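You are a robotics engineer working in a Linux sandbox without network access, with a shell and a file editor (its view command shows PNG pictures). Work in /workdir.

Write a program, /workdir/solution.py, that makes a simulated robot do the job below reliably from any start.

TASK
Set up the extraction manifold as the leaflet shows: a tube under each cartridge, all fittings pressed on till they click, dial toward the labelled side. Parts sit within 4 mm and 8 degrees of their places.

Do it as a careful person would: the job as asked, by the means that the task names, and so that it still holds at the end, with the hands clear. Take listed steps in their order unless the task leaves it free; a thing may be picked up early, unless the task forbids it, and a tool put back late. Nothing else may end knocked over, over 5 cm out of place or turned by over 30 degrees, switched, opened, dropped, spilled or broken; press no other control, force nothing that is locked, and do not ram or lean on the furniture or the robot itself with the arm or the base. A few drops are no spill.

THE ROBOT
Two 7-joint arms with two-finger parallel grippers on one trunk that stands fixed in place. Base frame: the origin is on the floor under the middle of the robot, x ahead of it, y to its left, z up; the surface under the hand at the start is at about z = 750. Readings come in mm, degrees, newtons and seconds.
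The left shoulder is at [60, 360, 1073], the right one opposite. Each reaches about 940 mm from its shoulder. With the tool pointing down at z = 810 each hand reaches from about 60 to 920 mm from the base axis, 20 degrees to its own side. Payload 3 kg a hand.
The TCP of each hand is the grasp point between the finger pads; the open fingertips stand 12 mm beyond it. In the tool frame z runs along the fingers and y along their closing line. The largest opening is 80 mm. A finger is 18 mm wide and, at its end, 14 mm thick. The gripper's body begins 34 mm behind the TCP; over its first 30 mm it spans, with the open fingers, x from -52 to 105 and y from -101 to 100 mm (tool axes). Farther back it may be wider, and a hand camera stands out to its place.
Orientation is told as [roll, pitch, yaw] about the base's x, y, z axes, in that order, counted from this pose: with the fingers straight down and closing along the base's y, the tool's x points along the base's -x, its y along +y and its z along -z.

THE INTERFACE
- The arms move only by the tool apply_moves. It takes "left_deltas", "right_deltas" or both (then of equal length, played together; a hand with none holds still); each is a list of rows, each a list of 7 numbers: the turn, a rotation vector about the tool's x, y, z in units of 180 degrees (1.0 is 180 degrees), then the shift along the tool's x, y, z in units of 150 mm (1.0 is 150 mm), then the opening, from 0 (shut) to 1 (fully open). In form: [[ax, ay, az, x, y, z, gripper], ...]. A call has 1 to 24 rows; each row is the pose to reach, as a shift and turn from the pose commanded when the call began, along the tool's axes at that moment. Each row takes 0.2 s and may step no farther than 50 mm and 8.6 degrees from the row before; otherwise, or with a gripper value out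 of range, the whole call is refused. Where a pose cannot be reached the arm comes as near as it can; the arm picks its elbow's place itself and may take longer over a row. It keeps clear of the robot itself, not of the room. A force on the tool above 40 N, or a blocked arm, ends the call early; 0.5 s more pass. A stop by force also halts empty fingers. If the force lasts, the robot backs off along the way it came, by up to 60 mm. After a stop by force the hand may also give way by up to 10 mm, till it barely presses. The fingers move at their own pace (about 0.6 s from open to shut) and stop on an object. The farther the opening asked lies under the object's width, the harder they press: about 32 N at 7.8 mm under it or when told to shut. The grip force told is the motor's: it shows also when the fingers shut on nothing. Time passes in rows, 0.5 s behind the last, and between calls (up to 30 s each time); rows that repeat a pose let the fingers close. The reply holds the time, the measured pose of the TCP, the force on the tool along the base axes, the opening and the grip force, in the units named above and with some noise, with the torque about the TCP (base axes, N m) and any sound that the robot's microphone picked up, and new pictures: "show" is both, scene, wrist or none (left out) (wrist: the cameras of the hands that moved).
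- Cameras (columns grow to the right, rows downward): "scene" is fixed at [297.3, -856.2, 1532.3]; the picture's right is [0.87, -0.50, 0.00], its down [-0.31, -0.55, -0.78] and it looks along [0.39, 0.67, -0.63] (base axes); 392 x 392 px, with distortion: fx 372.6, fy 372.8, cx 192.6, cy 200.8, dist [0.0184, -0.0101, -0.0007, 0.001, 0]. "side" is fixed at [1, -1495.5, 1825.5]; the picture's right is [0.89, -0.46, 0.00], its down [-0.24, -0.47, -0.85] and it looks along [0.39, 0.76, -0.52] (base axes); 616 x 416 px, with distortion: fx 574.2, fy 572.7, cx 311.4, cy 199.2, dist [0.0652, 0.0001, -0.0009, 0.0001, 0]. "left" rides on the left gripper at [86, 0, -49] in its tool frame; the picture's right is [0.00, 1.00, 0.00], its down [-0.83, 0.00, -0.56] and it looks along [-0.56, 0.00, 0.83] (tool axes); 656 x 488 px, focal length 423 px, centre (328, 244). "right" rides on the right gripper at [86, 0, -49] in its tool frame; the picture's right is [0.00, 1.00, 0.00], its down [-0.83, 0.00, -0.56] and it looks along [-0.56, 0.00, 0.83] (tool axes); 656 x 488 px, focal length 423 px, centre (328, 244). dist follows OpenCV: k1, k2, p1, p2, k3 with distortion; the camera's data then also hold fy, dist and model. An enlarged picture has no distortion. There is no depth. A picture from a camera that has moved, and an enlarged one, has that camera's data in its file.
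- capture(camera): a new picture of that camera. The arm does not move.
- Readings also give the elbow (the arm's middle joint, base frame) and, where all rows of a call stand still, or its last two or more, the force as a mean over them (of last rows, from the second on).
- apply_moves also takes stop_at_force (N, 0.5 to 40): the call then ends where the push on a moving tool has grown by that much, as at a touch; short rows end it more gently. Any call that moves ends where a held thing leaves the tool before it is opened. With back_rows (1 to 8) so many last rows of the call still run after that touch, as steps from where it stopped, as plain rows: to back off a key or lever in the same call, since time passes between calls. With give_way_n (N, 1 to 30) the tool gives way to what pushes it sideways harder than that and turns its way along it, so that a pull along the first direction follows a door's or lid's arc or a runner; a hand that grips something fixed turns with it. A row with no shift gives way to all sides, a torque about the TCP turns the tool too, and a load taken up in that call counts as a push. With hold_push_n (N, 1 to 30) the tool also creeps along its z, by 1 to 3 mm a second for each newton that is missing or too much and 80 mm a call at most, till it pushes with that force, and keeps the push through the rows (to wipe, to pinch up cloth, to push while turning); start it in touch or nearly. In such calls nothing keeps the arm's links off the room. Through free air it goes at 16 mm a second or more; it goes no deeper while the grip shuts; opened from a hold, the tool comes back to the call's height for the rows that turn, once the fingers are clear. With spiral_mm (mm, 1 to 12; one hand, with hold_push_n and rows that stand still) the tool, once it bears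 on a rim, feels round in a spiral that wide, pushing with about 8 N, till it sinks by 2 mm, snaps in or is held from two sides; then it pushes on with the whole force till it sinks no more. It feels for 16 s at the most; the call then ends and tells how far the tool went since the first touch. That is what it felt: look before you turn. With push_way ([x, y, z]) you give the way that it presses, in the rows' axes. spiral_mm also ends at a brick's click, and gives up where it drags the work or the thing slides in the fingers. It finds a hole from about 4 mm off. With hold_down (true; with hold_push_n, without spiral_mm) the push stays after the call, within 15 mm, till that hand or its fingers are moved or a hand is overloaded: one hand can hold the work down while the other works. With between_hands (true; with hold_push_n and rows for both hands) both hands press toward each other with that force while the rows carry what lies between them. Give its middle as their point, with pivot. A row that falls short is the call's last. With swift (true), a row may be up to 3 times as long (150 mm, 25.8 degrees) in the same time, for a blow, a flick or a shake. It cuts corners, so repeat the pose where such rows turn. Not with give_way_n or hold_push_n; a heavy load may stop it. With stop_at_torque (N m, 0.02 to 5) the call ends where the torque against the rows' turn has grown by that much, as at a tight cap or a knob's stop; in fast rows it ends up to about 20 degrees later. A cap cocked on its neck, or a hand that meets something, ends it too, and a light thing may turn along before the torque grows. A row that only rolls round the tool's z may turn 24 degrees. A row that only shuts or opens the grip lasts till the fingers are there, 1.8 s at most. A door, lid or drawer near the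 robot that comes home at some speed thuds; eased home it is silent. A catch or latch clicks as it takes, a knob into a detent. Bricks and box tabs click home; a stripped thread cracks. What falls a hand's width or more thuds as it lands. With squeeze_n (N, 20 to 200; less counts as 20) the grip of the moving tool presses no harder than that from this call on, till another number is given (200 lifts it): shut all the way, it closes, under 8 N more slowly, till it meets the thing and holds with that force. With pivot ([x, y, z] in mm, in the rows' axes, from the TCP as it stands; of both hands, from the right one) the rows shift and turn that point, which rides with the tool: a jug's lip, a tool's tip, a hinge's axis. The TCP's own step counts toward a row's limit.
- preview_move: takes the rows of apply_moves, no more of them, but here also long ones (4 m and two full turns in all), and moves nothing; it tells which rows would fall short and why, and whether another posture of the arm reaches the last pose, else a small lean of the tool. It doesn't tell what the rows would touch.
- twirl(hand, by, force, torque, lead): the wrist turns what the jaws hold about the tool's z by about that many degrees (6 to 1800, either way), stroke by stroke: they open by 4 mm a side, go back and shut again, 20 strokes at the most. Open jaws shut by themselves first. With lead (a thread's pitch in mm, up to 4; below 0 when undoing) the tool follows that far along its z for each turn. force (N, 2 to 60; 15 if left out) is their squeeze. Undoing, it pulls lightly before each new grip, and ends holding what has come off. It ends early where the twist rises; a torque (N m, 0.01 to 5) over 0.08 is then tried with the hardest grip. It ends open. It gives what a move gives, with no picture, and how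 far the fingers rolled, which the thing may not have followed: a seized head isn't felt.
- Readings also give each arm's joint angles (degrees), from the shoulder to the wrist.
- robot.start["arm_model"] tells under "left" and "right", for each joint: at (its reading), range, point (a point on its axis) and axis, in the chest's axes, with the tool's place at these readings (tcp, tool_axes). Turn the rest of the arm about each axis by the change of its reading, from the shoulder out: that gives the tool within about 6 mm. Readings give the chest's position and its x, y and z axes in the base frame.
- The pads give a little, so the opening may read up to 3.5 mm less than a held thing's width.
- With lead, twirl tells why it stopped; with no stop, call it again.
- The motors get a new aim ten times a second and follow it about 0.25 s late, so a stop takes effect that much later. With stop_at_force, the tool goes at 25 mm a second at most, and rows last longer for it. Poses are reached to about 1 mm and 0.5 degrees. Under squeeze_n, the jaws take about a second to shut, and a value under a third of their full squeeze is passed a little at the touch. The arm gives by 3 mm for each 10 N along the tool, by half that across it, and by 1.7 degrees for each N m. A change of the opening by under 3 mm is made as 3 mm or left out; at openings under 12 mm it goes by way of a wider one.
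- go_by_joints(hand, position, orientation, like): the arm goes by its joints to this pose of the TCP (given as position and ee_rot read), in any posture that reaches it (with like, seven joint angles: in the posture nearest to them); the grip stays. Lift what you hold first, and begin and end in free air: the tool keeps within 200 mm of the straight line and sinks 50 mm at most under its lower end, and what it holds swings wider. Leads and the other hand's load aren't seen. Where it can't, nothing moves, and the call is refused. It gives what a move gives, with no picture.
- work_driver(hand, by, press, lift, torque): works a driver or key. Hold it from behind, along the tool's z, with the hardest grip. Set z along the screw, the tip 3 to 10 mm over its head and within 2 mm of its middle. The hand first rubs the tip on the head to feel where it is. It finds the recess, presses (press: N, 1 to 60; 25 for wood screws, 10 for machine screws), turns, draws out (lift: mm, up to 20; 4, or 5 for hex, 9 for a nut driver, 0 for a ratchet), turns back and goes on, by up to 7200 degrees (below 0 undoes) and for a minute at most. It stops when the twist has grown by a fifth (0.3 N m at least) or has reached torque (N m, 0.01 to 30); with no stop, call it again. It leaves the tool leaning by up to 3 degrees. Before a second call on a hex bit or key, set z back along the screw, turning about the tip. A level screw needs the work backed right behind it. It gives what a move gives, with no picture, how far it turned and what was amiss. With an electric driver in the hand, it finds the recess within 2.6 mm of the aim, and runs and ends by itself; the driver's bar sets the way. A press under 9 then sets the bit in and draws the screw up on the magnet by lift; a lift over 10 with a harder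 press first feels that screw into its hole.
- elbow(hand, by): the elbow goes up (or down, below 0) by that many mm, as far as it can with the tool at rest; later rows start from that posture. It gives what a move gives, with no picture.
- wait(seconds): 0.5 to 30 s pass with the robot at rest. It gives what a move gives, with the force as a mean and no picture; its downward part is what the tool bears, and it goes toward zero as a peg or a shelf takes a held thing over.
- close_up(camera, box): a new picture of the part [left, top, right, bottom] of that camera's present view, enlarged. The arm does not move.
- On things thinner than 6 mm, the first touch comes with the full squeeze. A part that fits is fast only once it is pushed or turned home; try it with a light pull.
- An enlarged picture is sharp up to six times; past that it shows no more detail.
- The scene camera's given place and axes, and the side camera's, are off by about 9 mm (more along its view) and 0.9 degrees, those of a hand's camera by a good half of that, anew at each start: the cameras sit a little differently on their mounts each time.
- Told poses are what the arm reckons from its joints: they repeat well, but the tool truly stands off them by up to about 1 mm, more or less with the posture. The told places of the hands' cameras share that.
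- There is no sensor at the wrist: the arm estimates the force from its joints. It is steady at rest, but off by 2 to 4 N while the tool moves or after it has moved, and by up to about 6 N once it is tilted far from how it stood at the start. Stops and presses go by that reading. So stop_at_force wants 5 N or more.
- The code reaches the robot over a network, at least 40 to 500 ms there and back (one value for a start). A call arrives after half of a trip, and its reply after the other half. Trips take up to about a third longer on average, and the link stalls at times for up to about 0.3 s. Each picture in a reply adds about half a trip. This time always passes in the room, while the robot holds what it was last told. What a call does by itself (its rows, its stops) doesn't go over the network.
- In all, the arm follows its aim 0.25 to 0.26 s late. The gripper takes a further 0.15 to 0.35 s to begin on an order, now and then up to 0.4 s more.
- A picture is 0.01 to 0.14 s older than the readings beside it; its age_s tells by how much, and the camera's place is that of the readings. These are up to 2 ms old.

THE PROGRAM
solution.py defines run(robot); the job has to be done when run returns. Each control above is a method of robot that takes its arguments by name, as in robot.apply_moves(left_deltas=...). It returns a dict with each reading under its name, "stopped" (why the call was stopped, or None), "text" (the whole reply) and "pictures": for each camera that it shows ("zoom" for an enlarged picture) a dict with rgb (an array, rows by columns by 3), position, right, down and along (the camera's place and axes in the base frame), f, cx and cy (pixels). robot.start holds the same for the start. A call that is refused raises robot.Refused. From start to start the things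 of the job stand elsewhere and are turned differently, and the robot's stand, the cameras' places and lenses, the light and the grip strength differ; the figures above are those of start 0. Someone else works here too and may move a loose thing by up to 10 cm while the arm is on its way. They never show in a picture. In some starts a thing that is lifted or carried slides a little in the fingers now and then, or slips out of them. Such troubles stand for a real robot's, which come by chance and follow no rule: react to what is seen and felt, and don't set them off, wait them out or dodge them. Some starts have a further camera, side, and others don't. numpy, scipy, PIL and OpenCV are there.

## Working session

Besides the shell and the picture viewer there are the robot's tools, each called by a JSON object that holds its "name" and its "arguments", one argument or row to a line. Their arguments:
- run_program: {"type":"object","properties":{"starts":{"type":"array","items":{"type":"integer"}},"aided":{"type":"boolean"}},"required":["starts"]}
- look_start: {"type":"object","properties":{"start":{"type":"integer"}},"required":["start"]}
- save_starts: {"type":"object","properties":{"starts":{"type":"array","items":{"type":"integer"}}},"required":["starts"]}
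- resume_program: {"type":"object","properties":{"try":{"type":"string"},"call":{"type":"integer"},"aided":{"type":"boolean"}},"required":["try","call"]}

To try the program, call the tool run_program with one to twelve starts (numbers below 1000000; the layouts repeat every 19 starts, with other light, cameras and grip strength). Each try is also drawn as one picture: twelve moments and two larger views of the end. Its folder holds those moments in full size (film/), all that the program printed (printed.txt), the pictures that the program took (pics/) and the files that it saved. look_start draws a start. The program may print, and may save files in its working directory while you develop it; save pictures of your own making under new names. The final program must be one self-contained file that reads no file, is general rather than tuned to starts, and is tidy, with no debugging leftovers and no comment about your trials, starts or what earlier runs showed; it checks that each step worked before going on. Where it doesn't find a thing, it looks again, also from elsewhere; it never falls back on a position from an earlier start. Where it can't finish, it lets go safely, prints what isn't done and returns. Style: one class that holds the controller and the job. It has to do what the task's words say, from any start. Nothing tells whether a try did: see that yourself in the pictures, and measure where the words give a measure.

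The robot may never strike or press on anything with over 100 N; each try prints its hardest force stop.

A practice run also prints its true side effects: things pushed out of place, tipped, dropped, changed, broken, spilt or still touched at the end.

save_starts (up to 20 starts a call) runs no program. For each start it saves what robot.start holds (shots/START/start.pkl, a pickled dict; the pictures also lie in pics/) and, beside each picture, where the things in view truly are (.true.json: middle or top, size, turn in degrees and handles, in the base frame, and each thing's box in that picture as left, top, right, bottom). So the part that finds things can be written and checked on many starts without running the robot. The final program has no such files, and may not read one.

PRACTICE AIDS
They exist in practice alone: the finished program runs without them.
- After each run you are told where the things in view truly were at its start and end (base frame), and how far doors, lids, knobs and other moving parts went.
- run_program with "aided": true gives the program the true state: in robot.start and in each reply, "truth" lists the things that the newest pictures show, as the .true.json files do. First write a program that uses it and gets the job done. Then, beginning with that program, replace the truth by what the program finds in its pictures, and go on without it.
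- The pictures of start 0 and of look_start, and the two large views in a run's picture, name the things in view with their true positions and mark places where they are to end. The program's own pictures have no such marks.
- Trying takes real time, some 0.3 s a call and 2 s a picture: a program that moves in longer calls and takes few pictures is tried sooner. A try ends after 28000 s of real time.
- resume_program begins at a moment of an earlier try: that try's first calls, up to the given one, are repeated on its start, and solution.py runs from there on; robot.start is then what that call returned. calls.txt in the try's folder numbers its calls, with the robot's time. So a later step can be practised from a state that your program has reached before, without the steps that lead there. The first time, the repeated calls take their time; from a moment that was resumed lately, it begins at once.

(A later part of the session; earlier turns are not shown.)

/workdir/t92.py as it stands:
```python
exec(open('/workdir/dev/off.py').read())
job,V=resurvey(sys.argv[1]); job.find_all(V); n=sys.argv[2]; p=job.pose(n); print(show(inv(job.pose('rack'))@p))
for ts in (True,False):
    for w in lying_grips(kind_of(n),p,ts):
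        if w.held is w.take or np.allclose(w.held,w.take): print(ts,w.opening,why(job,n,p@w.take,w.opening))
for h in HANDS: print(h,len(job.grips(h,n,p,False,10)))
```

```bash
cd /workdir; cat src/c_arm.py; cat src/e_find.py
```

```text
# ---------------------------------------------------------------- arms

def chain(arm, joints):
    """The joints' places and axes and the tool's pose, for many postures at once."""
    pose, places, axes = np.tile(arm.chest, (len(joints), 1, 1)), [], []
    for point, axis, angle in zip(arm.point, arm.axis, np.radians(joints - arm.at).T):
        places.append(pose[:, :3, :3] @ point + pose[:, :3, 3])
        axes.append(pose[:, :3, :3] @ axis)
        turn = np.tile(np.eye(4), (len(joints), 1, 1))
        turn[:, :3, :3] = Rotation.from_rotvec(np.outer(angle, axis)).as_matrix()
        turn[:, :3, 3] = point - turn[:, :3, :3] @ point
        pose = pose @ turn
    return np.stack(places, 1), np.stack(axes, 1), pose @ arm.tool


EASY_POSTURE = np.array([0, 10, 0, 110, 0, 65, -45.0])
STRAIN = np.array([0.1, 0.1, 1.5, 0.1, 0.4, 0.4, 0.1]) / 90 ** 2
OUT_OF_REACH = 100  # more strain than any posture has


def strain(arm, joints):
    """How awkward postures are: far from the easy one, or near a joint's end."""
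    squeezed = np.maximum(0, 1 - np.minimum(joints - arm.low, arm.high - joints) / 12)
    return (joints - EASY_POSTURE) ** 2 @ STRAIN + (squeezed ** 2).sum(-1)


def nearest_postures(arm, tools, joints, easing=0):
    """Joint angles near the given ones for many tool poses, and whether they reach them."""
    for count in range(easing + 8):
        joints = np.clip(joints, arm.low, arm.high)
        places, axes, now = chain(arm, joints)
        turn = Rotation.from_matrix(tools[:, :3, :3] @ now[:, :3, :3].transpose(0, 2, 1)).as_rotvec()
        error = np.c_[(tools[:, :3, 3] - now[:, :3, 3]) / 300, turn]
        levers = np.concatenate([np.cross(axes, now[:, None, :3, 3] - places) / 300, axes], 2)
        ease = np.zeros_like(joints)
        if count < easing:
            ease = np.radians(np.stack([strain(arm, joints - k) - strain(arm, joints + k) for k in np.eye(7)], 1) * 500)
            ease = np.clip(ease, -0.1, 0.1)
        miss = (error - np.einsum('nji,nj->ni', levers, ease))[..., None]
        step = ease + (levers @ np.linalg.solve(levers.transpose(0, 2, 1) @ levers + 0.002 * np.eye(6), miss))[..., 0]
        last, joints = joints, joints + np.degrees(step / np.maximum(1, np.abs(step).max(1, keepdims=True) / 0.35))
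    return last, norm(error, axis=1) < 0.005


def postures(arm, tools):
    """Easy joint angles for many tool poses, and whether they reach them; if need be, the forearm twists or the elbow swings."""
    side = np.sign(arm.axis[0][2])
    bearing = heading((tools[:, :3, 3] - carry(arm.chest, arm.point[0])).T)
    roll = side * (bearing - heading(tools[:, :3, 1].T) + 90)
    joints, strains = np.tile(EASY_POSTURE, (len(tools), 1)), np.full(len(tools), np.inf)
    for twisted, swung in ((0, 0), (110, 0), (-110, 0), (0, 50), (0, -50)):
        seeds = np.tile(EASY_POSTURE + [0, 0.7 * abs(swung), swung, 0, twisted, 0, 0], (len(tools), 1))
        seeds[:, 0], seeds[:, 6] = side * bearing - 1.1 * swung, (roll - twisted + 225) % 360 - 225
        again = np.flatnonzero(strains > 0.8)
        if len(again):
            found, reached = nearest_postures(arm, tools[again], seeds[again], 24)
            cost = np.where(reached, strain(arm, found), OUT_OF_REACH)
            better = cost < strains[again]
            joints[again[better]], strains[again[better]] = found[better], cost[better]
    return joints, strains < OUT_OF_REACH


def arm_balls(places, axes):
    """Balls that cover the wrist and the forearm, which bulges to one side."""
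    wrist, forearm = places[5], places[3] - places[5]
    return np.array([[*(wrist + forearm * share), 65] for share in (0, 0.2, 0.45, 0.7, 1)]
                    + [[*(wrist + forearm * share + axes[5] * aside), 52] for share, aside in ((0, 80), (0.25, 70))]
                    + [[*places[6], 56]])


def glide(poses, shift, turn):
    """Rows along a chain of poses, each of that shift and turn at the most, slower toward both ends."""
    legs = [untwist(inv(first) @ second) for first, second in zip(poses, poses[1:])]
    passed = np.cumsum([0] + [max(norm(leg[:3]) / shift, norm(leg[3:]) / turn, 1e-3) for leg in legs])
    shares = np.linspace(0, 1, int(1.5 * passed[-1]) + 2)[1:-1]
    marks = np.interp(shares ** 2 * (3 - 2 * shares) * passed[-1], passed, range(len(poses)))
    return [poses[int(mark)] @ twist(legs[int(mark)] * (mark % 1)) for mark in marks] + [poses[-1]]


def looking(eye, target, yaw=None):
    """The tool pose at which its camera looks from the eye at the target."""
    sight = np.subtract(target, eye)
    yaw = heading(sight) if yaw is None else yaw
    ahead = sight @ frame(yaw=yaw)[:3, 0]
    return frame(*eye, yaw, np.degrees(np.arctan2(-sight[2], ahead)) - 55.73) @ DOWN @ frame(*-CAMERA[:3, 3])


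def room_at(tool, places, axes, body, solids, most):
    """The room round an arm: `body` covers its hand in the tool frame, `places` and `axes` are its joints'."""
    for pose, balls in [(tool, group) for group in body] + [(frame(), arm_balls(places, axes))]:
        most = room_around(pose, balls, solids, most) if most > 1 else most
    return most


# ---------------------------------------------------------------- grips

# The width in the jaws, the fingertips' height on a standing thing, the TCP's place along a lying one, its length.
GRIP = {'stopcock': (12, 27, 35, 37), 'plug': (12, 12, 26.5, 26), 'cartridge': (15.5, 44.5, 59, 76.5),
        'tube': (16, 81, 88, 100), 'gauge': (42, 33, 45, 66), 'carrier': (14, 78, 0, 0), 'lid': (16, 30, 0, 0),
        'tank': (5, 105, 0, 0)}
ROUND = ('plug', 'cartridge', 'tube')
STICKS = ('tube', 'cartridge')
PLAY = 10  # how much wider than the thing the jaws open


def pad_depth(tilt):
    """How far the pads of a tilted hand reach under its TCP."""
    return 12 * np.cos(np.radians(tilt)) + 9 * abs(np.sin(np.radians(tilt)))


def grip(take, width, cost, skew=0, held=None):
    """A way to take a thing: the tool in its frame before and after the jaws have shut, and what speaks against it."""
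    slant = np.radians(abs(skew))
    return SimpleNamespace(take=take, held=take if held is None else held, width=width, cost=cost + slant * 2,
                           opening=round(width / np.cos(slant) + 18 * np.tan(slant)) + PLAY)


def standing_grips(kind):
    width, tips, middle, _ = GRIP[kind]
    tilts = (0, -12) if kind == 'stopcock' else (0, -8, 8, -16, 16, -25)
    if kind == 'tank':  # by its front wall
        return [grip(frame(-45, z=tips + pad_depth(0), yaw=spin) @ DOWN, width, 0) for spin in (-90, 90)]
    if kind == 'gauge':  # by the rim of its case, or by dial and back
        return ([grip(frame(back, z=middle, roll=roll) @ frame(yaw=spin, pitch=tilt) @ DOWN, width, abs(tilt) / 25 + abs(roll) / 30 + back / 20)
                 for spin in (0, 180) for tilt in tilts[:5] for roll in (0, -15, 15, -30, 30) for back in (0, 6)]
                + [grip(frame(z=middle + 5, yaw=spin, pitch=tilt) @ DOWN, 18, abs(tilt) / 25)
                   for spin in (-90, 90) for tilt in (*tilts, 25)])
    holds = [(tilt, 0) for tilt in tilts] + [(-25, 3)] * (kind == 'tube')
    return [grip(frame(z=tips + higher + pad_depth(tilt), yaw=spin, pitch=tilt) @ DOWN, width, abs(tilt) / 25 + higher / 12)
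            for spin in range(0, 360, 15 if kind in RACK_SEATS else 180) for tilt, higher in holds]


def lying_grips(kind, pose, to_stand):
    """To stand a thing up, the hand leans halfway toward its top; to shift it, any grip will do."""
    width, _, along, length = GRIP[kind]

    def tool(place, yaw, tilt):
        x, y, z = carry(pose, (0, 0, place))
        return inv(pose) @ frame(x, y, max(z - 5.2, BENCH + 0.8) + pad_depth(tilt), heading(pose[:3, 2]) + yaw, tilt) @ DOWN

    if to_stand:
        return [grip(tool(along, 0, tilt), width, abs(tilt - 51) / 50) for tilt in (51, 52.5, 46, 40)]
    middle = along if kind in ('stopcock', 'gauge') else SHAPES[kind][0][2][2, 3]
    sides = [grip(tool(middle + shift, yaw + skew, tilt), width, abs(tilt) / 80 + abs(shift) / 20, skew, tool(middle + shift, yaw, tilt))
             for shift in ((-4, -20, -34) if length > 70 else (0, 3)) for yaw in (0, 180)
             for tilt in (0, -20, 20, 40) for skew in (0, -20, 20, -40, 40)]
    if kind == 'stopcock':  # the pads must clear its handle
        handle = stack(moved(pose, SHAPES[kind][3:]))
        sides = [way for way in sides if room_around(pose @ way.take, hand_balls(19)[0], handle, 3) > 2.9]
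    ends = [grip(tool(length / 2, yaw, tilt) @ frame(aside), length, 1.5 + abs(tilt) / 80 + abs(aside) / 10)
            for yaw in (-90, 90) for tilt in (0, -20, 20) for aside in (0, -5, 5) if length < 60 and tilt * aside == 0]
    return sides + ends


def strokes(kind, pose):
    """Straight pushes with a stick on a lying thing: where they begin, their way, and where they may take its middle."""
    length, body = GRIP[kind][3], carry(pose, skin(SHAPES[kind], 3))
    middle = carry(pose, (0, 0, length / 2))
    for yaw, aside in itertools.product(range(0, 360, 15), np.array([0, -0.1, 0.1, -0.25, 0.25, -0.4, 0.4]) * length):
        line = frame(*middle[:2], BENCH + 2.5, yaw) @ frame(y=aside)
        ahead, beside, _ = carry(inv(line), body).T
        if np.abs(beside).min() < 2:
            behind = ahead[np.abs(beside) < 11].min() - 12
            way = line[:3, 0] * (ahead[np.abs(beside) < 2].min() - behind + 30)
            yield frame(*carry(line, (behind, 0, 0))), way, middle + line[:3, 0] * 38 / (1 + (5 * aside / length) ** 2)



    def refit(self, name, views, slack, least=CLEAR, reaches=(4, 2, 1.2, 1.2)):
        """Fits a known thing anew, in doubt also from a little aside; tells whether it was seen."""
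        kind, known, others = kind_of(name), self.pose(name), self.shapes([name])
        pose, score = best_fit(kind, spun(kind, known), views, others, slack, reaches)
        if score < SURE:
            aside = [frame(*way * 0.8 * reaches[0]) @ known for way in np.vstack([np.eye(2), -np.eye(2)])]
            other, better = best_fit(kind, aside, views, others, slack, reaches)
            pose, score = (other, better) if better > score + 0.05 else (pose, score)
        if score >= least:
            self.note(name, raised(pose, known[2, 3] - pose[2, 3]) if upright(known) else pose, self.things[name][0])
        return score >= least

    def add(self, kind, pose, holder=None):
        names = (f'{kind} {number}' for number in itertools.count(1))
        name = next(name for name in names if name not in self.things) if kind in NEEDED else kind
        self.note(name, pose, holder)
        return name

    def forget(self, name):
        for other in self.held_by(name):
            self.forget(other)
        self.placed = {step: other for step, other in self.placed.items() if other != name}
        del self.things[name]

    def missing(self, kind):
        return sum(kind_of(name) == kind for name in self.things) < NEEDED.get(kind, 1)

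    def within_work(self, pose):
        """Whether a place is on the part of the bench that the job takes up."""
        if 'rack' not in self.things:
            return 250 < pose[0, 3] < 1000 and abs(pose[1, 3]) < 800
        x, y, _ = carry(inv(self.pose('rack')), pose[:3, 3])
        return -220 < x < 215 and -850 < y < 420

    def accounted_for(self, view, pixel, colour):
        """Whether a known thing, or the hand, shows that colour there."""
        solids = stack(view.hand + self.shapes())
        rays = at_height(view, pixel + 3 * np.array([[0, 0], [1, 0], [-1, 0], [0, 1], [0, -1]]), BENCH)
        met, _ = cast(solids, view.pose[:3, 3], rays)
        return (solids.colour[met[met >= 0]] == colour).any()

    def sightings(self, kind, views, stances, slack, shelf=None):
        """Yields fits of a shape to the patches of its colour, the likeliest first; with a shelf, to those on it."""
        marks, colour, guesses = (stances @ SHAPES[kind][0][2])[:, :3, 3], SHAPES[kind][0][0], []
        for view in views:
            for pixel, area in spots(view, NAMES[colour]):
                poses = stances.copy()
                poses[:, :3, 3] += at_height(view, pixel, marks[:, 2:]) - marks
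                mark = poses[0] @ SHAPES[kind][0][2]
                if self.within_work(mark) and (not shelf or (np.abs(inv(shelf[2]) @ mark[:, 3])[:2] < shelf[3][:2] + 12).all()):
                    share = area / mark_areas(kind, poses, view)
                    alike = likeness(kind, poses, view) * (share > 0.25) * (share < 1.5)
                    guesses.append((alike.max(), view, pixel, poses[np.argsort(-alike)[:18 if kind == 'carrier' else 4]]))
        for alike, view, pixel, poses in sorted(guesses, key=lambda guess: -guess[0]):
            if alike > 0.25 and not self.accounted_for(view, pixel, colour):
                pose, score = best_fit(kind, poses, [view], self.shapes(), slack, (7, 5, 3, 2))
                if score > 0.8 * SEEN:
                    yield *best_fit(kind, twins(kind, pose, 180), views, self.shapes(), slack, (5, 3, 1.5)), None

    def in_rack(self, kind, views):
        """Yields fits to what stands in the rack's free holes."""
        for seat in self.free_holes(kind, 360) if 'rack' in self.things else ():
            poses = np.array([self.pose('rack') @ seat @ frame(yaw=spin) for spin in range(0, 360, 360 if kind in ROUND else 45)])
            if max(likeness(kind, poses, view).max() for view in views) > 0.15:
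                yield *best_fit(kind, poses, views, self.shapes(), SEATED, (3, 2)), 'rack'

    def lying(self, kind, views):
        """Yields fits to what lies on the bench, has fallen on the rack or the lid, or is propped on something."""
        shelves = [solid for name, part in (('rack', slice(3)), ('lid', slice(1, 2))) if name in self.things
                   for solid in moved(self.pose(name), SHAPES[name][part])]
        props = [frame(pitch=-22), frame(z=0.37 * GRIP[kind][3], pitch=22)]
        searches = [(None, [frame()], LOOSE, 3 + 3 * NEEDED[kind]), *((shelf, [frame()], ASKEW, 4) for shelf in shelves),
                    (None, props, ASKEW, 6)]
        for shelf, slopes, slack, most in searches:
            level = shelf[2][2, 3] + shelf[3][2] if shelf else BENCH
            stances = np.array([frame(z=level, yaw=yaw) @ slope @ stance
                                for yaw in range(0, 360, 15) for slope in slopes for stance in LYING[kind]])
            yield from itertools.islice(self.sightings(kind, views, stances, slack, shelf), most)

    def trust(self, pose):
        """A fit counts less where close looks have shown nothing."""
        return 0.8 ** sum(gap(pose, other)[0] < 40 for other in self.doubted)

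    def find(self, kind, fits):
        """Adds things of a kind until none is missing: clear fits at once, fair ones if none is better."""
        def take(pose, score, holder, least):
            vacant = room_around(pose @ SHAPES[kind][0][2], np.zeros((1, 4)), self.obstacles(), 2) > 0
            if score >= least and self.missing(kind) and vacant:
                self.add(kind, pose, holder)

        fair = []
        for pose, score, holder in fits if self.missing(kind) else ():
            fair.append((pose, score * self.trust(pose), holder))
            take(*fair[-1], SURE)
            if not self.missing(kind):
                break
        for each in sorted(fair, key=lambda each: -each[1]):
            take(*each, SEEN)

    def find_standing(self, kind, views, stances):
        found = self.sightings('filled rack' if kind == 'rack' else kind, views, np.array(stances), UPRIGHT)
        self.find(kind, itertools.islice(found, 6))

    def find_stack(self, views):
        """Finds the tank anew, where it was or where a label shows; the topmost big thing in it tells which is right."""
        top = [name for name in ('tank', 'carrier', 'lid') if name in self.things and self.base(name) == 'tank'][-1]
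        best, places = (self.pose(top), SEEN), [self.pose('tank')]
        known, self.things = self.things, {name: self.things[name] for name in self.things if self.base(name) != 'tank'}
        places += [each[0] for each in itertools.islice(self.sightings('tank', views, np.array(STANDING['tank']), UPRIGHT), 3)]
        self.things = known
        for place in places:
            self.note('tank', place)
            found = fit(top, self.pose(top), views, self.shapes([top]), UPRIGHT, (7, 4, 2, 1.2, 1.2))
            best = max(best, found, key=lambda each: each[1])
        self.shift(top, best[0])

    def find_at_seat(self, views):
        """Looks whether the next step's thing is at its seat already: home, or else to be taken again."""
        number, (kind, host, seat, depth) = self.next_step()
        goal = self.pose(host) @ seat
        leans = [frame(z=depth - 1, pitch=pitch, roll=roll) for pitch, roll in itertools.product((0, -15, 15), repeat=2)]
        pose, score = best_fit(kind, goal @ np.array([frame(), *leans]), views, self.shapes(), ASKEW, (7, 5, 3, 1.5))
        if score >= CLEAR and upright(pose):
            if gap(pose, goal)[0] < 5 and (kind not in FITTINGS or self.clicked == number):
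                self.placed[number] = self.add(kind, goal, host)
            elif score * self.trust(pose) >= CLEAR and max(likeness(kind, pose[None], view)[0] for view in views) > 0.25:
                self.add(kind, pose)

    def find_all(self, views):
        """Looks for each thing where it was last, and for what is missing everywhere."""
        if 'rack' in self.things:
            self.refit('rack', views, UPRIGHT, SEEN, (18, 10, 5, 2, 1.2))
        if 'tank' in self.things:
            self.find_stack(views)
        for name in self.held_by(None) + self.held_by('rack'):
            if name not in ('rack', 'tank') and not self.refit(name, views, SEATED if upright(self.pose(name)) else LOOSE):
                self.forget(name)
        if 'tank' in self.things and self.missing(self.next_step()[1][0]):
            self.find_at_seat(views)
        for kind, stances in STANDING.items():
            self.find_standing(kind, views, stances)
        for kind in NEEDED:
            self.find(kind, itertools.chain(self.in_rack(kind, views), self.lying(kind, views)))
```

```bash
cd /workdir; cat src/b_vision.py
```

```text
# ---------------------------------------------------------------- pictures

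def project(view, points):
    local = (points - view.pose[:3, 3]) @ view.pose[:3, :3]
    return local[..., :2] / np.maximum(local[..., 2:], 1) * view.focal + view.centre


def at_height(view, pixels, z):
    """Where the rays through the pixels meet the level z."""
    flat = (np.asarray(pixels, float) - view.centre) / view.focal
    rays = np.concatenate([flat, np.ones_like(flat[..., :1])], -1) @ view.pose[:3, :3].T
    return view.pose[:3, 3] + rays * (z - view.pose[2, 3]) / rays[..., 2:]


def inside(view, pixels, margin=3):
    return ((pixels > margin) & (pixels < np.array(view.rgb.shape[1::-1]) - 1 - margin)).all(-1)


def sample(image, pixels):
    return cv2.remap(image, pixels.astype(np.float32), None, cv2.INTER_LINEAR, borderMode=cv2.BORDER_REPLICATE)


def balanced(rgb, white):
    """The picture without the camera's cast and exposure."""
    image = cv2.GaussianBlur(rgb.astype(np.float32), (0, 0), 0.7) / np.float32(white)
    return image / np.percentile(image[::4, ::4], 70)


def tints(colours):
    """Blueness, greenness and brightness."""
    red, green, blue = np.moveaxis(colours, -1, 0)
    total = red + green + blue + 0.15
    return np.stack([(blue - red) / total, (green - (red + blue) / 2) / total, 0.15 * np.log(total / 3.15)], -1)


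def speckle_matches(views, search, step):
    """Pixels of the same bench speckles in each pair of views."""
    half, size = int(14 / step), int(700 / step)
    corner = np.mean([at_height(view, view.centre, BENCH) for view in views], 0) - [350, 350, 0]
    grid = corner + step * np.dstack([*np.indices((size, size)), np.zeros((size, size))])
    maps = []
    for view in views:
        pixels = project(view, grid)
        fingers = (pixels[..., 1] > 360) & (np.abs(pixels[..., 0] - view.centre[0]) > 140)
        grey = np.log(sample(view.rgb, pixels).astype(np.float32).mean(2) + 5)
        detail = cv2.GaussianBlur(grey, (0, 0), 0.9 / step) - cv2.GaussianBlur(grey, (0, 0), 3.5 / step)
        seen = cv2.erode((inside(view, pixels) & ~fingers).astype(np.uint8), np.ones((2 * half + 7,) * 2))
        maps.append((np.clip(detail, -0.08, 0.08), seen))
    matches, wide = [], half + search
    for (first, (one, seen)), (second, (other, also_seen)) in itertools.combinations(zip(views, maps), 2):
        pairs = []
        for i, j in itertools.product(range(wide, size - wide - 1, 2 * half), repeat=2):
            patch = one[i - half:i + half + 1, j - half:j + half + 1]
            if not (seen[i, j] and also_seen[i, j]) or np.mean(np.abs(patch) > 0.079) > 0.08:
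                continue
            score = cv2.matchTemplate(other[i - wide:i + wide + 1, j - wide:j + wide + 1], patch, cv2.TM_CCOEFF_NORMED)
            k, m = np.unravel_index(score.argmax(), score.shape)
            if score[k, m] > 0.55 and 0 < min(k, m) and max(k, m) < 2 * search:
                shift = [k + summit(*score[k - 1:k + 2, m]) - search, m + summit(*score[k, m - 1:m + 2]) - search, 0]
                pairs.append([project(first, grid[i, j]), project(second, grid[i, j] + step * np.array(shift))])
        if len(pairs) > 4:
            matches.append((first, second, np.array(pairs)))
    return matches


def summit(before, peak, after):
    return np.clip((after - before) / (2 * (2 * peak - before - after) + 1e-9), -0.5, 0.5)


def pad_edges(views, mount):
    """Points on the straight edges of the open pads (tool frame), and the pixels and pixel normals that they show at."""
    marks = np.array([[(6.75, y, 11.3), (0.61, 0, 0.79)] for y in np.arange(43, 48.5)]
                     + [[(9, 49, z), (0.55, 0.84, 0)] for z in range(-3, 9, 2)])
    points, outward = np.vstack([marks, marks * [1, -1, 1]]).transpose(1, 0, 2)
    steady = SimpleNamespace(pose=CAMERA @ mount, focal=views[0].focal, centre=views[0].centre,
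                             image=np.mean([view.image for view in views], 0))
    change, seen = np.tile(-TINTS[NAMES.index('dark')], (len(points), 1)), points
    for reach in (3, 1):
        shifts, clear, _ = edge_shifts(steady, seen, outward, change, reach)
        seen = seen + shifts[:, None] * outward
    pixels = project(steady, seen)
    kept = (clear > 0.15) & inside(views[0], pixels, 5)
    return points[kept], pixels[kept], unit(project(steady, seen + outward) - pixels)[kept]


def camera_mount(views):
    """How the camera truly sits on its hand: all views must agree on the bench's speckles and on the pads."""
    def misses(error):
        for view in views:
            view.pose = view.told @ twist(error)
        apart = [at_height(first, pairs[:, 0], BENCH) - at_height(second, pairs[:, 1], BENCH)
                 for first, second, pairs in matches]
        on_hand = SimpleNamespace(pose=CAMERA @ twist(error), focal=views[0].focal, centre=views[0].centre)
        beside = np.repeat(((project(on_hand, points) - pixels) * normals).sum(1), 40)
        return np.concatenate([each[:, :2].ravel() for each in apart] + [beside, error / [10, 10, 10, 1, 1, 1]])

    error, (points, pixels, normals) = np.zeros(6), (np.zeros((0, size)) for size in (3, 2, 2))
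    for search, step in ((26, 1.0), (5, 0.7)):
        matches = speckle_matches(views, search, step)
        error = least_squares(misses, error, loss='soft_l1', f_scale=0.5).x
        points, pixels, normals = pad_edges(views, twist(error))
        error = least_squares(misses, error, loss='soft_l1', f_scale=0.7).x
        misses(error)
    return twist(error)


@functools.lru_cache(maxsize=None)
def edge_points(kind):
    """Rows of point, direction, rod radius and solid along all the edges that a shape can show."""
    rows = []
    for index, (colour, is_rod, pose, half) in enumerate(SHAPES[kind]):
        if NAMES[colour] == 'glass':
            continue
        step, marks = max(1.0, half.max() / 12), []
        for axis in (2,) if is_rod else range(3):
            along = np.eye(3)[axis]
            count = int(2 * (half[axis] - 0.7) / step)
            spots = (np.arange(count) - (count - 1) / 2) * step
            if is_rod:
                marks += [(spot * along, along, side * half[0]) for spot in spots for side in (-1, 1)]
            else:
                corners = [half * np.roll([0, a, b], axis) for a, b in itertools.product((-1, 1), repeat=2)]
                marks += [(corner + spot * along, along, 0) for spot in spots for corner in corners]
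        if is_rod:
            for angle in np.linspace(0, 2 * np.pi, int(np.clip(4 * half[0], 12, 40)), endpoint=False):
                marks += [(half * [np.cos(angle), np.sin(angle), side], [-np.sin(angle), np.cos(angle), 0], 0)
                          for side in (-1, 1)]
        rows += [[*carry(pose, point), *pose[:3, :3] @ way, radius, index] for point, way, radius in marks]
    if kind == 'stopcock':  # where the white barrel comes out of the body
        round_barrel = np.linspace(0, 2 * np.pi, 28, endpoint=False)
        y, z = 4.15 * np.cos(round_barrel), 17 + 4.15 * np.sin(round_barrel)
        for side in (-1, 1):
            seam = np.c_[side * np.sqrt(5.8 ** 2 - y ** 2), y, z]
            rows += np.c_[seam, unit(np.gradient(seam, axis=0)), np.zeros((len(seam), 2))].tolist()
    return np.array(rows)


def outline(kind, pose, view, others):
    """The edges that the thing shows in the view: points, their normals, and the change of tint across them."""
    eye, rows = view.pose[:3, 3], edge_points(kind)
    points, way, radius, own = carry(pose, rows[:, :3]), rows[:, 3:6] @ pose[:3, :3].T, rows[:, 6:7], rows[:, 7]
    toward = eye - points - way * ((eye - points) * way).sum(1, keepdims=True)
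    lean = np.clip(radius / (norm(toward, axis=1, keepdims=True) + 1e-9), -1, 1)
    points = points + radius * (lean * unit(toward) + np.sqrt(1 - lean ** 2) * np.cross(way, unit(toward)))
    shown = inside(view, project(view, points), 6) & (np.abs((unit(points - eye) * way).sum(1)) < 0.98)
    points, way, own = points[shown], way[shown], own[shown]
    normals = unit(np.cross(way, points - eye))
    solids = stack(moved(pose, SHAPES[kind]) + others)
    (before, near), (after, far) = (cast(solids, eye, points + side * 0.35 * normals) for side in (-1, 1))
    colours = np.append(solids.colour, NAMES.index('bench'))
    behind = np.where(before == own, far, near) - norm(points - eye, axis=1)
    kept = ((before == own) != (after == own)) & (behind > -2) & ((colours[before] != colours[after]) | (behind > 4))
    return points[kept], normals[kept], (TINTS[colours[after]] - TINTS[colours[before]])[kept]


def edge_shifts(view, points, normals, change, reach):
    """How far along its normal each edge truly lies, how clear it is there, and its pixel's size."""
    pixel = norm(points - view.pose[:3, 3], axis=1) / view.focal
    step = np.maximum(reach / 8, 0.6 * pixel)
    shifts = np.arange(-12, 13) * step[:, None]
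    profile = sample(view.image, project(view, points[:, None] + shifts[..., None] * normals[:, None]))
    mean = profile.mean(1, keepdims=True)
    evenly = 10 * tints(mean + (profile - mean) / 10)  # linear in the colours, so that blur doesn't shift an edge
    slope = 3.76 * ndimage.gaussian_filter1d(evenly, 1.5, axis=1, order=1, mode='nearest')
    size = (change ** 2).sum(1, keepdims=True)
    clear = np.where(size > 0, np.einsum('nkc,nc->nk', slope, change) / (size + 1e-9), np.abs(slope[..., 2]) / 0.04)
    away = shifts / np.maximum(reach, 1.5 * pixel)[:, None]
    rank = np.where(np.abs(away) <= 1, clear * (1 - 0.4 * away ** 2), -9)
    row, best = np.arange(len(points)), rank.argmax(1)
    before, peak, after = (clear[row, best + k] for k in (-1, 0, 1))
    return shifts[row, best] + step * summit(before, peak, after), np.clip(peak, 0, 1) * (peak >= np.maximum(before, after)), pixel


def in_the_way(kind, pose, view, others):
    """Those other solids that may hide the thing or lie behind it."""
    if not others:
        return []
    eye, solids, points = view.pose[:3, 3], stack(others), carry(pose, edge_points(kind)[::5, :3])
    rays = unit(points - eye)
    spread = norm(np.cross(rays[:, None], solids.middle - eye), axis=2).min(0)
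    return list(itertools.compress(others, spread < norm(solids.half, axis=1) + 10))


def fit(kind, pose, views, others, slack, reaches=(4, 2, 1.2, 1.2), axes=None):
    """Moves the shape onto its edges in the views; gives its pose and the share of edges that it met.

    `slack` is how far it may shift along and turn about `axes` (if left out: level ones at its mark, x along
    a lying thing). A stopcock is also free to spin about its own axis.
    """
    if axes is None:
        axes = frame(*(pose @ SHAPES[kind][0][2])[:3, 3], heading(pose[:3, 2]))
    slack = np.r_[slack, 30 * (kind == 'stopcock')]
    hiding = [in_the_way(kind, pose, view, view.hand + others) for view in views]
    first, step, stiff = inv(axes) @ pose, np.zeros(7), np.diag(1 / np.maximum(slack, 1e-4) ** 2)
    for reach in reaches:
        found = []
        for view, solids in zip(views, hiding):
            points, normals, change = outline(kind, pose, view, solids)
            if len(points):
                found.append((points, normals, change.any(1), *edge_shifts(view, points, normals, change, reach)))
        if sum(len(each[0]) for each in found) < 15:
            return pose, 0.0
        points, normals, coloured, shifts, clear, pixel = map(np.concatenate, zip(*found))
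        spin = np.cross(points - pose[:3, 3], normals) @ pose[:3, 2]
        points, normals = carry(inv(axes), points) - step[:3], normals @ axes[:3, :3]
        lever, worth = np.c_[normals, np.radians(np.c_[np.cross(points, normals), spin])], np.where(coloured, 1, 0.3)
        weight = worth * np.minimum(clear / 0.4, 1) ** 2 / (0.12 + 0.5 * pixel) ** 2 * min(1, 5 * len(found) / worth.sum())
        scale, change = np.maximum(reach / 3, 0.7 * pixel), np.zeros(7)
        for wider in (3, 1.5, 1, 1):
            robust = weight / (1 + ((shifts - lever @ change) / (wider * scale)) ** 2) ** 2
            change = np.linalg.solve(lever.T * robust @ lever + stiff, lever.T * robust @ shifts - stiff @ step)
        step += change
        pose = axes @ twist(step) @ first @ frame(yaw=step[6])
    met = np.minimum(clear / 0.3, 1) * np.exp(-((shifts - lever @ change) / np.maximum(reach / 2.5 + 0.3, 1.3 * pixel)) ** 2)
    return pose, float(met @ worth / (worth.sum() + 8))


def faint_proof(kind, pose, view, others):
    """How many more of the faint edges of a stopcock's handle, or of a cartridge's ends, are there than are wanting."""
    points, normals, change = outline(kind, pose, view, in_the_way(kind, pose, view, view.hand + others))
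    faint = norm(carry(inv(pose), points)[:, :2], axis=1) > 6.3 if kind == 'stopcock' else ~change.any(1)
    if not faint.any():
        return 0
    shifts, clear, _ = edge_shifts(view, points[faint], normals[faint], change[faint], 1)
    return (np.minimum(clear / 0.3, 1) * np.exp(-(shifts / 0.8) ** 2) - 0.45).sum()


def best_fit(kind, poses, views, others, *how):
    """The best of the fits from several poses; in doubt, the one that is turned like the first."""
    def merit(each):
        proofs = [faint_proof(kind, each[0], view, others) for view in views] if kind in ('stopcock', 'cartridge') else 0
        return each[1] + np.mean(proofs) / 100 - gap(each[0], poses[0])[1] / 9000

    fits = [fit(kind, pose, views, others, *how) for pose in poses]
    return max(fits, key=merit) if len(fits) > 1 else fits[0]


def spots(view, colour):
    """The middles of the patches of a colour, and of their halves, with their areas in pixels."""
    tint, wanted = tints(view.image)[..., :2], np.float32(TINTS[NAMES.index(colour), :2])
    along, across = np.moveaxis(tint @ np.array([wanted, [-wanted[1], wanted[0]]]).T, -1, 0)
    mask = (along > 0.42 * wanted @ wanted) & (np.abs(across) < 0.45 * along)
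    mask = cv2.morphologyEx(mask.astype(np.uint8), cv2.MORPH_OPEN, np.ones((2, 2)))
    labels, _ = ndimage.label(cv2.morphologyEx(mask, cv2.MORPH_CLOSE, np.ones((3, 3))))
    for pixels in ndimage.value_indices(labels, ignore_value=0).values():
        pixels = np.array(pixels[::-1], float).T
        if len(pixels) >= 25:
            offsets = pixels - pixels.mean(0)
            side = offsets @ np.linalg.eigh(offsets.T @ offsets)[1][:, 1] > 0
            yield from ((part.mean(0), len(part)) for part in (pixels, pixels[side], pixels[~side]))


def mark_areas(kind, poses, view):
    """How many pixels the thing's mark would fill at each of the poses."""
    _, is_rod, place, half = SHAPES[kind][0]
    sight = (inv(poses @ place) @ view.pose[:, 3])[:, :3]
    facing = np.abs(unit(sight))
    if is_rod:
        area = np.pi * half[0] ** 2 * facing[:, 2] + 4 * half[0] * half[2] * norm(facing[:, :2], axis=1)
    else:
        area = 4 * facing @ (half.prod() / half)
    return area * (view.focal / norm(sight, axis=1)) ** 2


@functools.lru_cache(maxsize=None)
def core_points(kind):
    """Points inside a shape's solids, and the tints that they should show."""
    shape = [solid for solid in SHAPES[kind] if NAMES[solid[0]] != 'glass']
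    points = [carry(pose, np.outer((-0.75, -0.25, 0.25, 0.75), half * ((0, 0, 1) if is_rod else 1)))
              for _, is_rod, pose, half in shape]
    return np.vstack(points), np.repeat(TINTS[[solid[0] for solid in shape]], 4, 0)


def likeness(kind, poses, view):
    """A quick measure, up to 1, of how well the colours in the view suit the thing at each of the poses."""
    points, wanted = core_points(kind)
    pixels = project(view, points @ poses[:, :3, :3].transpose(0, 2, 1) + poses[:, None, :3, 3])
    apart = norm(tints(sample(view.image, pixels)) - wanted, axis=2)
    worth = np.where(wanted.any(1), 1, 0.3)
    return (np.maximum(0, 1 - apart / 0.22) * inside(view, pixels)) @ worth / worth.sum()


def spun(kind, pose, step=60):
    """The pose and, for a stopcock, those with its handle elsewhere."""
    return [pose @ frame(yaw=spin) for spin in range(0, 360, step if kind == 'stopcock' else 360)]


def twins(kind, pose, step=60):
    """The pose and those that look much like it: with the handle elsewhere, or end for end."""
    mark = frame(*(pose @ SHAPES[kind][0][2])[:3, 3])
    ends = [pose, mark @ frame(yaw=180) @ inv(mark) @ pose] if kind == 'lid' or not upright(pose) else [pose]
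    return [each for end in ends for each in spun(kind, end, step)]
```

```bash
cd /workdir; export OMP_NUM_THREADS=1; ls runs/024_start130/ | grep -v '^v' | head -30; python t92.py runs/024_start130/survey0374.pkl "stopcock 2" 2>&1 | tail -70; cat dev/off.py
```

```text
calls.txt
film
film.png
log.txt
pics
printed.txt
solution.py
state0016.pkl
state0048.pkl
state0058.pkl
state0071.pkl
state0079.pkl
state0089.pkl
state0107.pkl
state0129.pkl
state0146.pkl
state0161.pkl
state0176.pkl
state0191.pkl
state0207.pkl
state0223.pkl
state0236.pkl
state0254.pkl
state0269.pkl
state0280.pkl
state0291.pkl
state0303.pkl
state0313.pkl
state0322.pkl
state0340.pkl
   9.7  200.0   20.0 lean  90.0 to  -68.2  x-axis -158.2/ 11.5
True 22 -68/51 l1 r1 g0:rack 1.0 g1:rack -1.0 g3:rack -1.0 g3:cartridge 2 -1.0 g3:cartridge 3 -1.0 g4:cartridge 1 -6.8 g4:cartridge 2 -16.9 g4:cartridge 3 -1.1
True 22 -68/52 l1 r1 g0:rack 1.0 g1:rack -1.0 g3:rack -1.0 g3:cartridge 2 -1.0 g3:cartridge 3 -1.0 g4:cartridge 1 -10.1 g4:cartridge 2 -19.5 g4:cartridge 3 -1.2
True 22 -68/46 l1 r1 g0:rack 1.0 g1:rack -1.0 g3:rack -1.0 g3:cartridge 2 -1.0 g3:cartridge 3 -1.0 g4:cartridge 1 -0.2 g4:cartridge 2 -8.4 g4:cartridge 3 -0.2
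True 22 -68/40 l1 r1 g0:rack 1.0 g1:rack -1.0 g3:rack -1.0 g3:cartridge 2 -1.0 g3:cartridge 3 -1.0 g4:cartridge 2 -4.4 g4:cartridge 3 -0.0
False 22 -68/-0 l1 r1 g0:rack 1.0 g1:rack -1.0 g3:cartridge 3 1.9
False 22 -68/-20 l1 r0 g0:rack 1.0 g1:rack -1.0
False 22 -68/20 l1 r1 g0:rack 1.0 g1:rack -1.0 g3:cartridge 3 0.2
False 22 -68/40 l1 r1 g0:rack 1.0 g1:rack -1.0 g3:rack -1.0 g3:cartridge 2 -1.0 g3:cartridge 3 -1.0 g4:cartridge 2 -4.4 g4:cartridge 3 -0.0
False 22 112/-0 l0 r1 g0:rack 1.0 g1:rack -1.0 g2:cartridge 2 -1.0
False 22 112/-20 l1 r1 g0:rack 1.0 g1:rack -1.0 g2:rack 3.1 g2:cartridge 1 1.0 g2:cartridge 2 -1.0 g3:cartridge 3 2.2
False 22 112/20 l1 r1 g0:rack 1.0 g1:rack -1.0
False 22 112/40 l1 r1 g0:rack 1.0 g1:rack -1.0
False 22 -68/-0 l1 r1 g0:rack 1.0 g1:rack -1.0 g3:cartridge 3 1.2
False 22 -68/-20 l1 r0 g0:rack 1.0 g1:rack -1.0
False 22 -68/20 l1 r1 g0:rack 1.0 g1:rack -1.0 g3:cartridge 3 -1.0
False 22 -68/40 l1 r1 g0:rack 1.0 g1:rack -1.0 g3:rack -1.0 g3:cartridge 2 -1.0 g3:cartridge 3 -1.0 g4:cartridge 2 -4.9 g4:cartridge 3 1.1
False 22 112/-0 l0 r1 g0:rack 1.0 g1:rack -1.0 g2:cartridge 2 -1.0
False 22 112/-20 l1 r1 g0:rack 1.0 g1:rack -1.0 g2:rack 3.1 g2:cartridge 1 -1.0 g2:cartridge 2 -1.0 g3:cartridge 3 -1.0
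False 22 112/20 l1 r1 g0:rack 1.0 g1:rack -1.0
False 22 112/40 l1 r1 g0:rack 1.0 g1:rack -1.0 g3:rack 3.5
False 47 -158/-0 l1 r1 g0:rack 1.0 g1:rack -1.0 g3:cartridge 2 1.8 g3:cartridge 3 -1.0
False 47 -158/-0 l1 r1 g0:rack 1.0 g1:rack -1.0 g3:cartridge 2 1.8 g3:cartridge 3 -1.0
False 47 -158/-0 l1 r1 g0:rack 1.0 g1:rack -1.0 g3:cartridge 2 1.8 g3:cartridge 3 -1.0
False 47 -158/-20 l1 r1 g0:rack 1.0 g1:rack -1.0 g2:rack -1.0 g3:cartridge 2 0.8 g3:cartridge 3 -1.0
False 47 -158/20 l1 r1 g0:rack 1.0 g1:rack 2.9 g3:cartridge 2 0.9
False 47 22/-0 l1 r1 g0:rack 1.0 g1:rack -1.0 g3:cartridge 2 1.8 g3:cartridge 3 -1.0
False 47 22/-0 l1 r1 g0:rack 1.0 g1:rack -1.0 g3:cartridge 2 1.8 g3:cartridge 3 -1.0
False 47 22/-0 l1 r1 g0:rack 1.0 g1:rack -1.0 g3:cartridge 2 1.8 g3:cartridge 3 -1.0
False 47 22/-20 l1 r1 g0:rack 1.0 g1:rack 2.9 g3:cartridge 2 0.9
False 47 22/20 l1 r1 g0:rack 1.0 g1:rack -1.0 g3:cartridge 2 0.8 g3:cartridge 3 -1.0
left 0
right 0
import pickle,time,sys,glob,json,os,re
from PIL import Image
import numpy as np
np.set_printoptions(suppress=True,precision=2,linewidth=200)
exec(''.join(open(f).read() for f in sorted(glob.glob('/workdir/src/*.py'))))
def show(p):
    if p is None: return 'None'
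    z=p[:3,2]; return '%6.1f %6.1f %6.1f lean %5.1f to %6.1f  x-axis %6.1f/%5.1f'%(*p[:3,3],np.degrees(np.arccos(np.clip(z[2],-1,1))),heading(z),heading(p[:3,0]),np.degrees(np.arcsin(np.clip(p[2,0],-1,1))))
def load(s,recal=False):
    views,st,last,m=pickle.load(open(f'/workdir/dev/sv{s}.pkl','rb'))
    job=ManifoldJob(SimpleNamespace(start=st)); job.state=last
    for h in HANDS:
        job.white[h]=np.median(views[h][0].rgb.reshape(-1,3),0)+1
        for v in views[h]: v.image=balanced(v.rgb,job.white[h])
        if recal: m[h]=camera_mount(views[h])
        job.mount[h]=m[h]
    if recal:
        pickle.dump(({h:[SimpleNamespace(**{k:x for k,x in vars(v).items() if k not in('image','tints','classes')}) for v in views[h]] for h in HANDS},st,last,m),open(f'/workdir/dev/sv{s}.pkl','wb'))
    return job,[v for p in zip(views['left'],views['right']) for v in p]
def draw(job,v,names=None,sc=1):
    im=cv2.resize(v.rgb,None,fx=sc,fy=sc,interpolation=cv2.INTER_CUBIC)
    for n in names or job.things:
        P,N,ch=outline(kind_of(n),job.pose(n),v,v.hand+job.shapes([n]))
        for u,c in zip(project(v,P),ch): cv2.circle(im,tuple(np.round(((u+.5)*sc-.5)*8).astype(int).tolist()),6,(255,0,255) if c.any() else (255,255,0),-1,cv2.LINE_AA,3)
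    return im[::-1,::-1]
def sheet(ims,cols,out='/workdir/v.png'):
    ims=list(ims)
    while len(ims)%cols: ims.append(ims[0]*0)
    Image.fromarray(np.vstack([np.hstack(ims[i:i+cols]) for i in range(0,len(ims),cols)])).save(out)
def truth(s):
    return [t for t in json.load(open(f'/workdir/shots/{s%19}/pics/000_scene.true.json'))['things']]
def detail(kind,pose,v,others,reach=1,size=(490,365),pad=12):
    P,N,ch=outline(kind,pose,v,v.hand+others)
    if not len(P): return np.zeros((size[1],size[0],3),np.uint8)
    sh,cl,px=edge_shifts(v,P,N,ch,reach)
    U=project(v,P); U2=project(v,P+sh[:,None]*N)
    lo,hi=U.min(0)-pad,U.max(0)+pad; sc=min(size[0]/(hi-lo)[0],size[1]/(hi-lo)[1]); o=(lo+hi)/2-np.array(size)/2/sc
    im=cv2.warpAffine(v.rgb,np.array([[sc,0,-o[0]*sc],[0,sc,-o[1]*sc]]),size,flags=cv2.INTER_CUBIC)
    for u,u2,c,k in zip(U,U2,cl,ch):
        col=(0,255,0) if c>0.3 else (255,255,0) if c>0.1 else (255,0,0)
        a,b=[tuple(np.round((w-o)*sc*8).astype(int).tolist()) for w in (u,u2)]
        cv2.line(im,a,b,col,1,cv2.LINE_AA,3); cv2.circle(im,a,12 if k.any() else 6,col,-1,cv2.LINE_AA,3)
    return np.ascontiguousarray(im[::-1,::-1])
KN={'glass manifold tank':('tank',(0,11.5,61)),'white tube carrier':('carrier',(0,0,51)),'white manifold lid':('lid',(0,0,21)),'amber test tube':('tube',(0,0,50)),'blue stopcock':('stopcock',(-4,0,18.5)),'green sorbent cartridge':('cartridge',(0,0,38.2))}
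def getv(run,n):
    d=glob.glob(f'/workdir/runs/{run}')[0]
    v=SimpleNamespace(**pickle.load(open(f'{d}/v{n:03d}.pkl','rb'))); v.rgb=np.array(Image.open(f'{d}/v{n:03d}.jpg')); v.image=balanced(v.rgb,v.white); return v
def over(v,fits=None,key='pose'):
    im=v.rgb.copy()
    for f in fits or v.fits:
        P,N,ch=outline(f['kind'],f[key],v,v.hand+f['others'])
        if not len(P): continue
        sh,cl,px=edge_shifts(v,P,N,ch,1.5)
        for u,u2,c,k in zip(project(v,P),project(v,P+sh[:,None]*N),cl,ch):
            col=(0,255,0) if c>0.3 else (255,255,0) if c>0.1 else (255,0,0)
            a,b=[tuple(np.round(w*8).astype(int).tolist()) for w in (u,u2)]
            cv2.line(im,a,b,col,1,cv2.LINE_AA,3); cv2.circle(im,a,10 if k.any() else 5,col,-1,cv2.LINE_AA,3)
    return np.ascontiguousarray(im[::-1,::-1])
def tl(T):
    y,p,r=Rotation.from_matrix((T@DOWN)[:3,:3]).as_euler('ZYX',degrees=True); return '%.0f/%.0f'%(y,p)+('r%.0f'%r if abs(r)>8 else '')
def mk(s):
    job=ManifoldJob(SimpleNamespace(start=pickle.load(open(f'/workdir/dev/sv{s}.pkl','rb'))[1])); job.things=pickle.load(open(f'/workdir/dev/th{s}.pkl','rb')); return job
def built(s,upto):
    job=mk(s)
    for step in range(upto):
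        kind,host,seat,depth=STEPS[step]; host=job.placed.get(host,host)
        n=[n for n in job.things if kind_of(n)==kind and n not in job.placed.values()][0]
        job.things[n]=(host,seat); job.placed[step]=n
    return job
def why(job,name,tool,opening):
    o=[]
    for h in HANDS:
        j,r=postures(job.arms[h],tool[None]); o.append('%s%d'%(h[0],r[0]))
    for gi,g in enumerate(hand_balls(opening)):
        for n in job.things:
            if n==name: continue
            r=room_around(tool,g,stack(moved(job.pose(n),SHAPES[kind_of(n)])),9)
            rb=room_around(tool,g,stack(moved(frame(5000),SHAPES['plug'])),9)
            if r<4 and r<rb: o.append('g%d:%s %.1f'%(gi,n,r))
        if rb<4: o.append('g%d:bench %.1f'%(gi,rb))
    return tl(tool)+' '+' '.join(o)
def resurvey(f):
    views,st,state=pickle.load(open(f,'rb'))
    job=ManifoldJob.__new__(ManifoldJob); vars(job).update(dict(doubted=[],clicked=None),**st,state=state)
    for h in HANDS:
        for v in views[h]: v.image=balanced(v.rgb,job.white[h])
    return job,[v for p in zip(views['left'],views['right']) for v in p]
def count(job,k): return sum(kind_of(n)==k for n in job.things)
```

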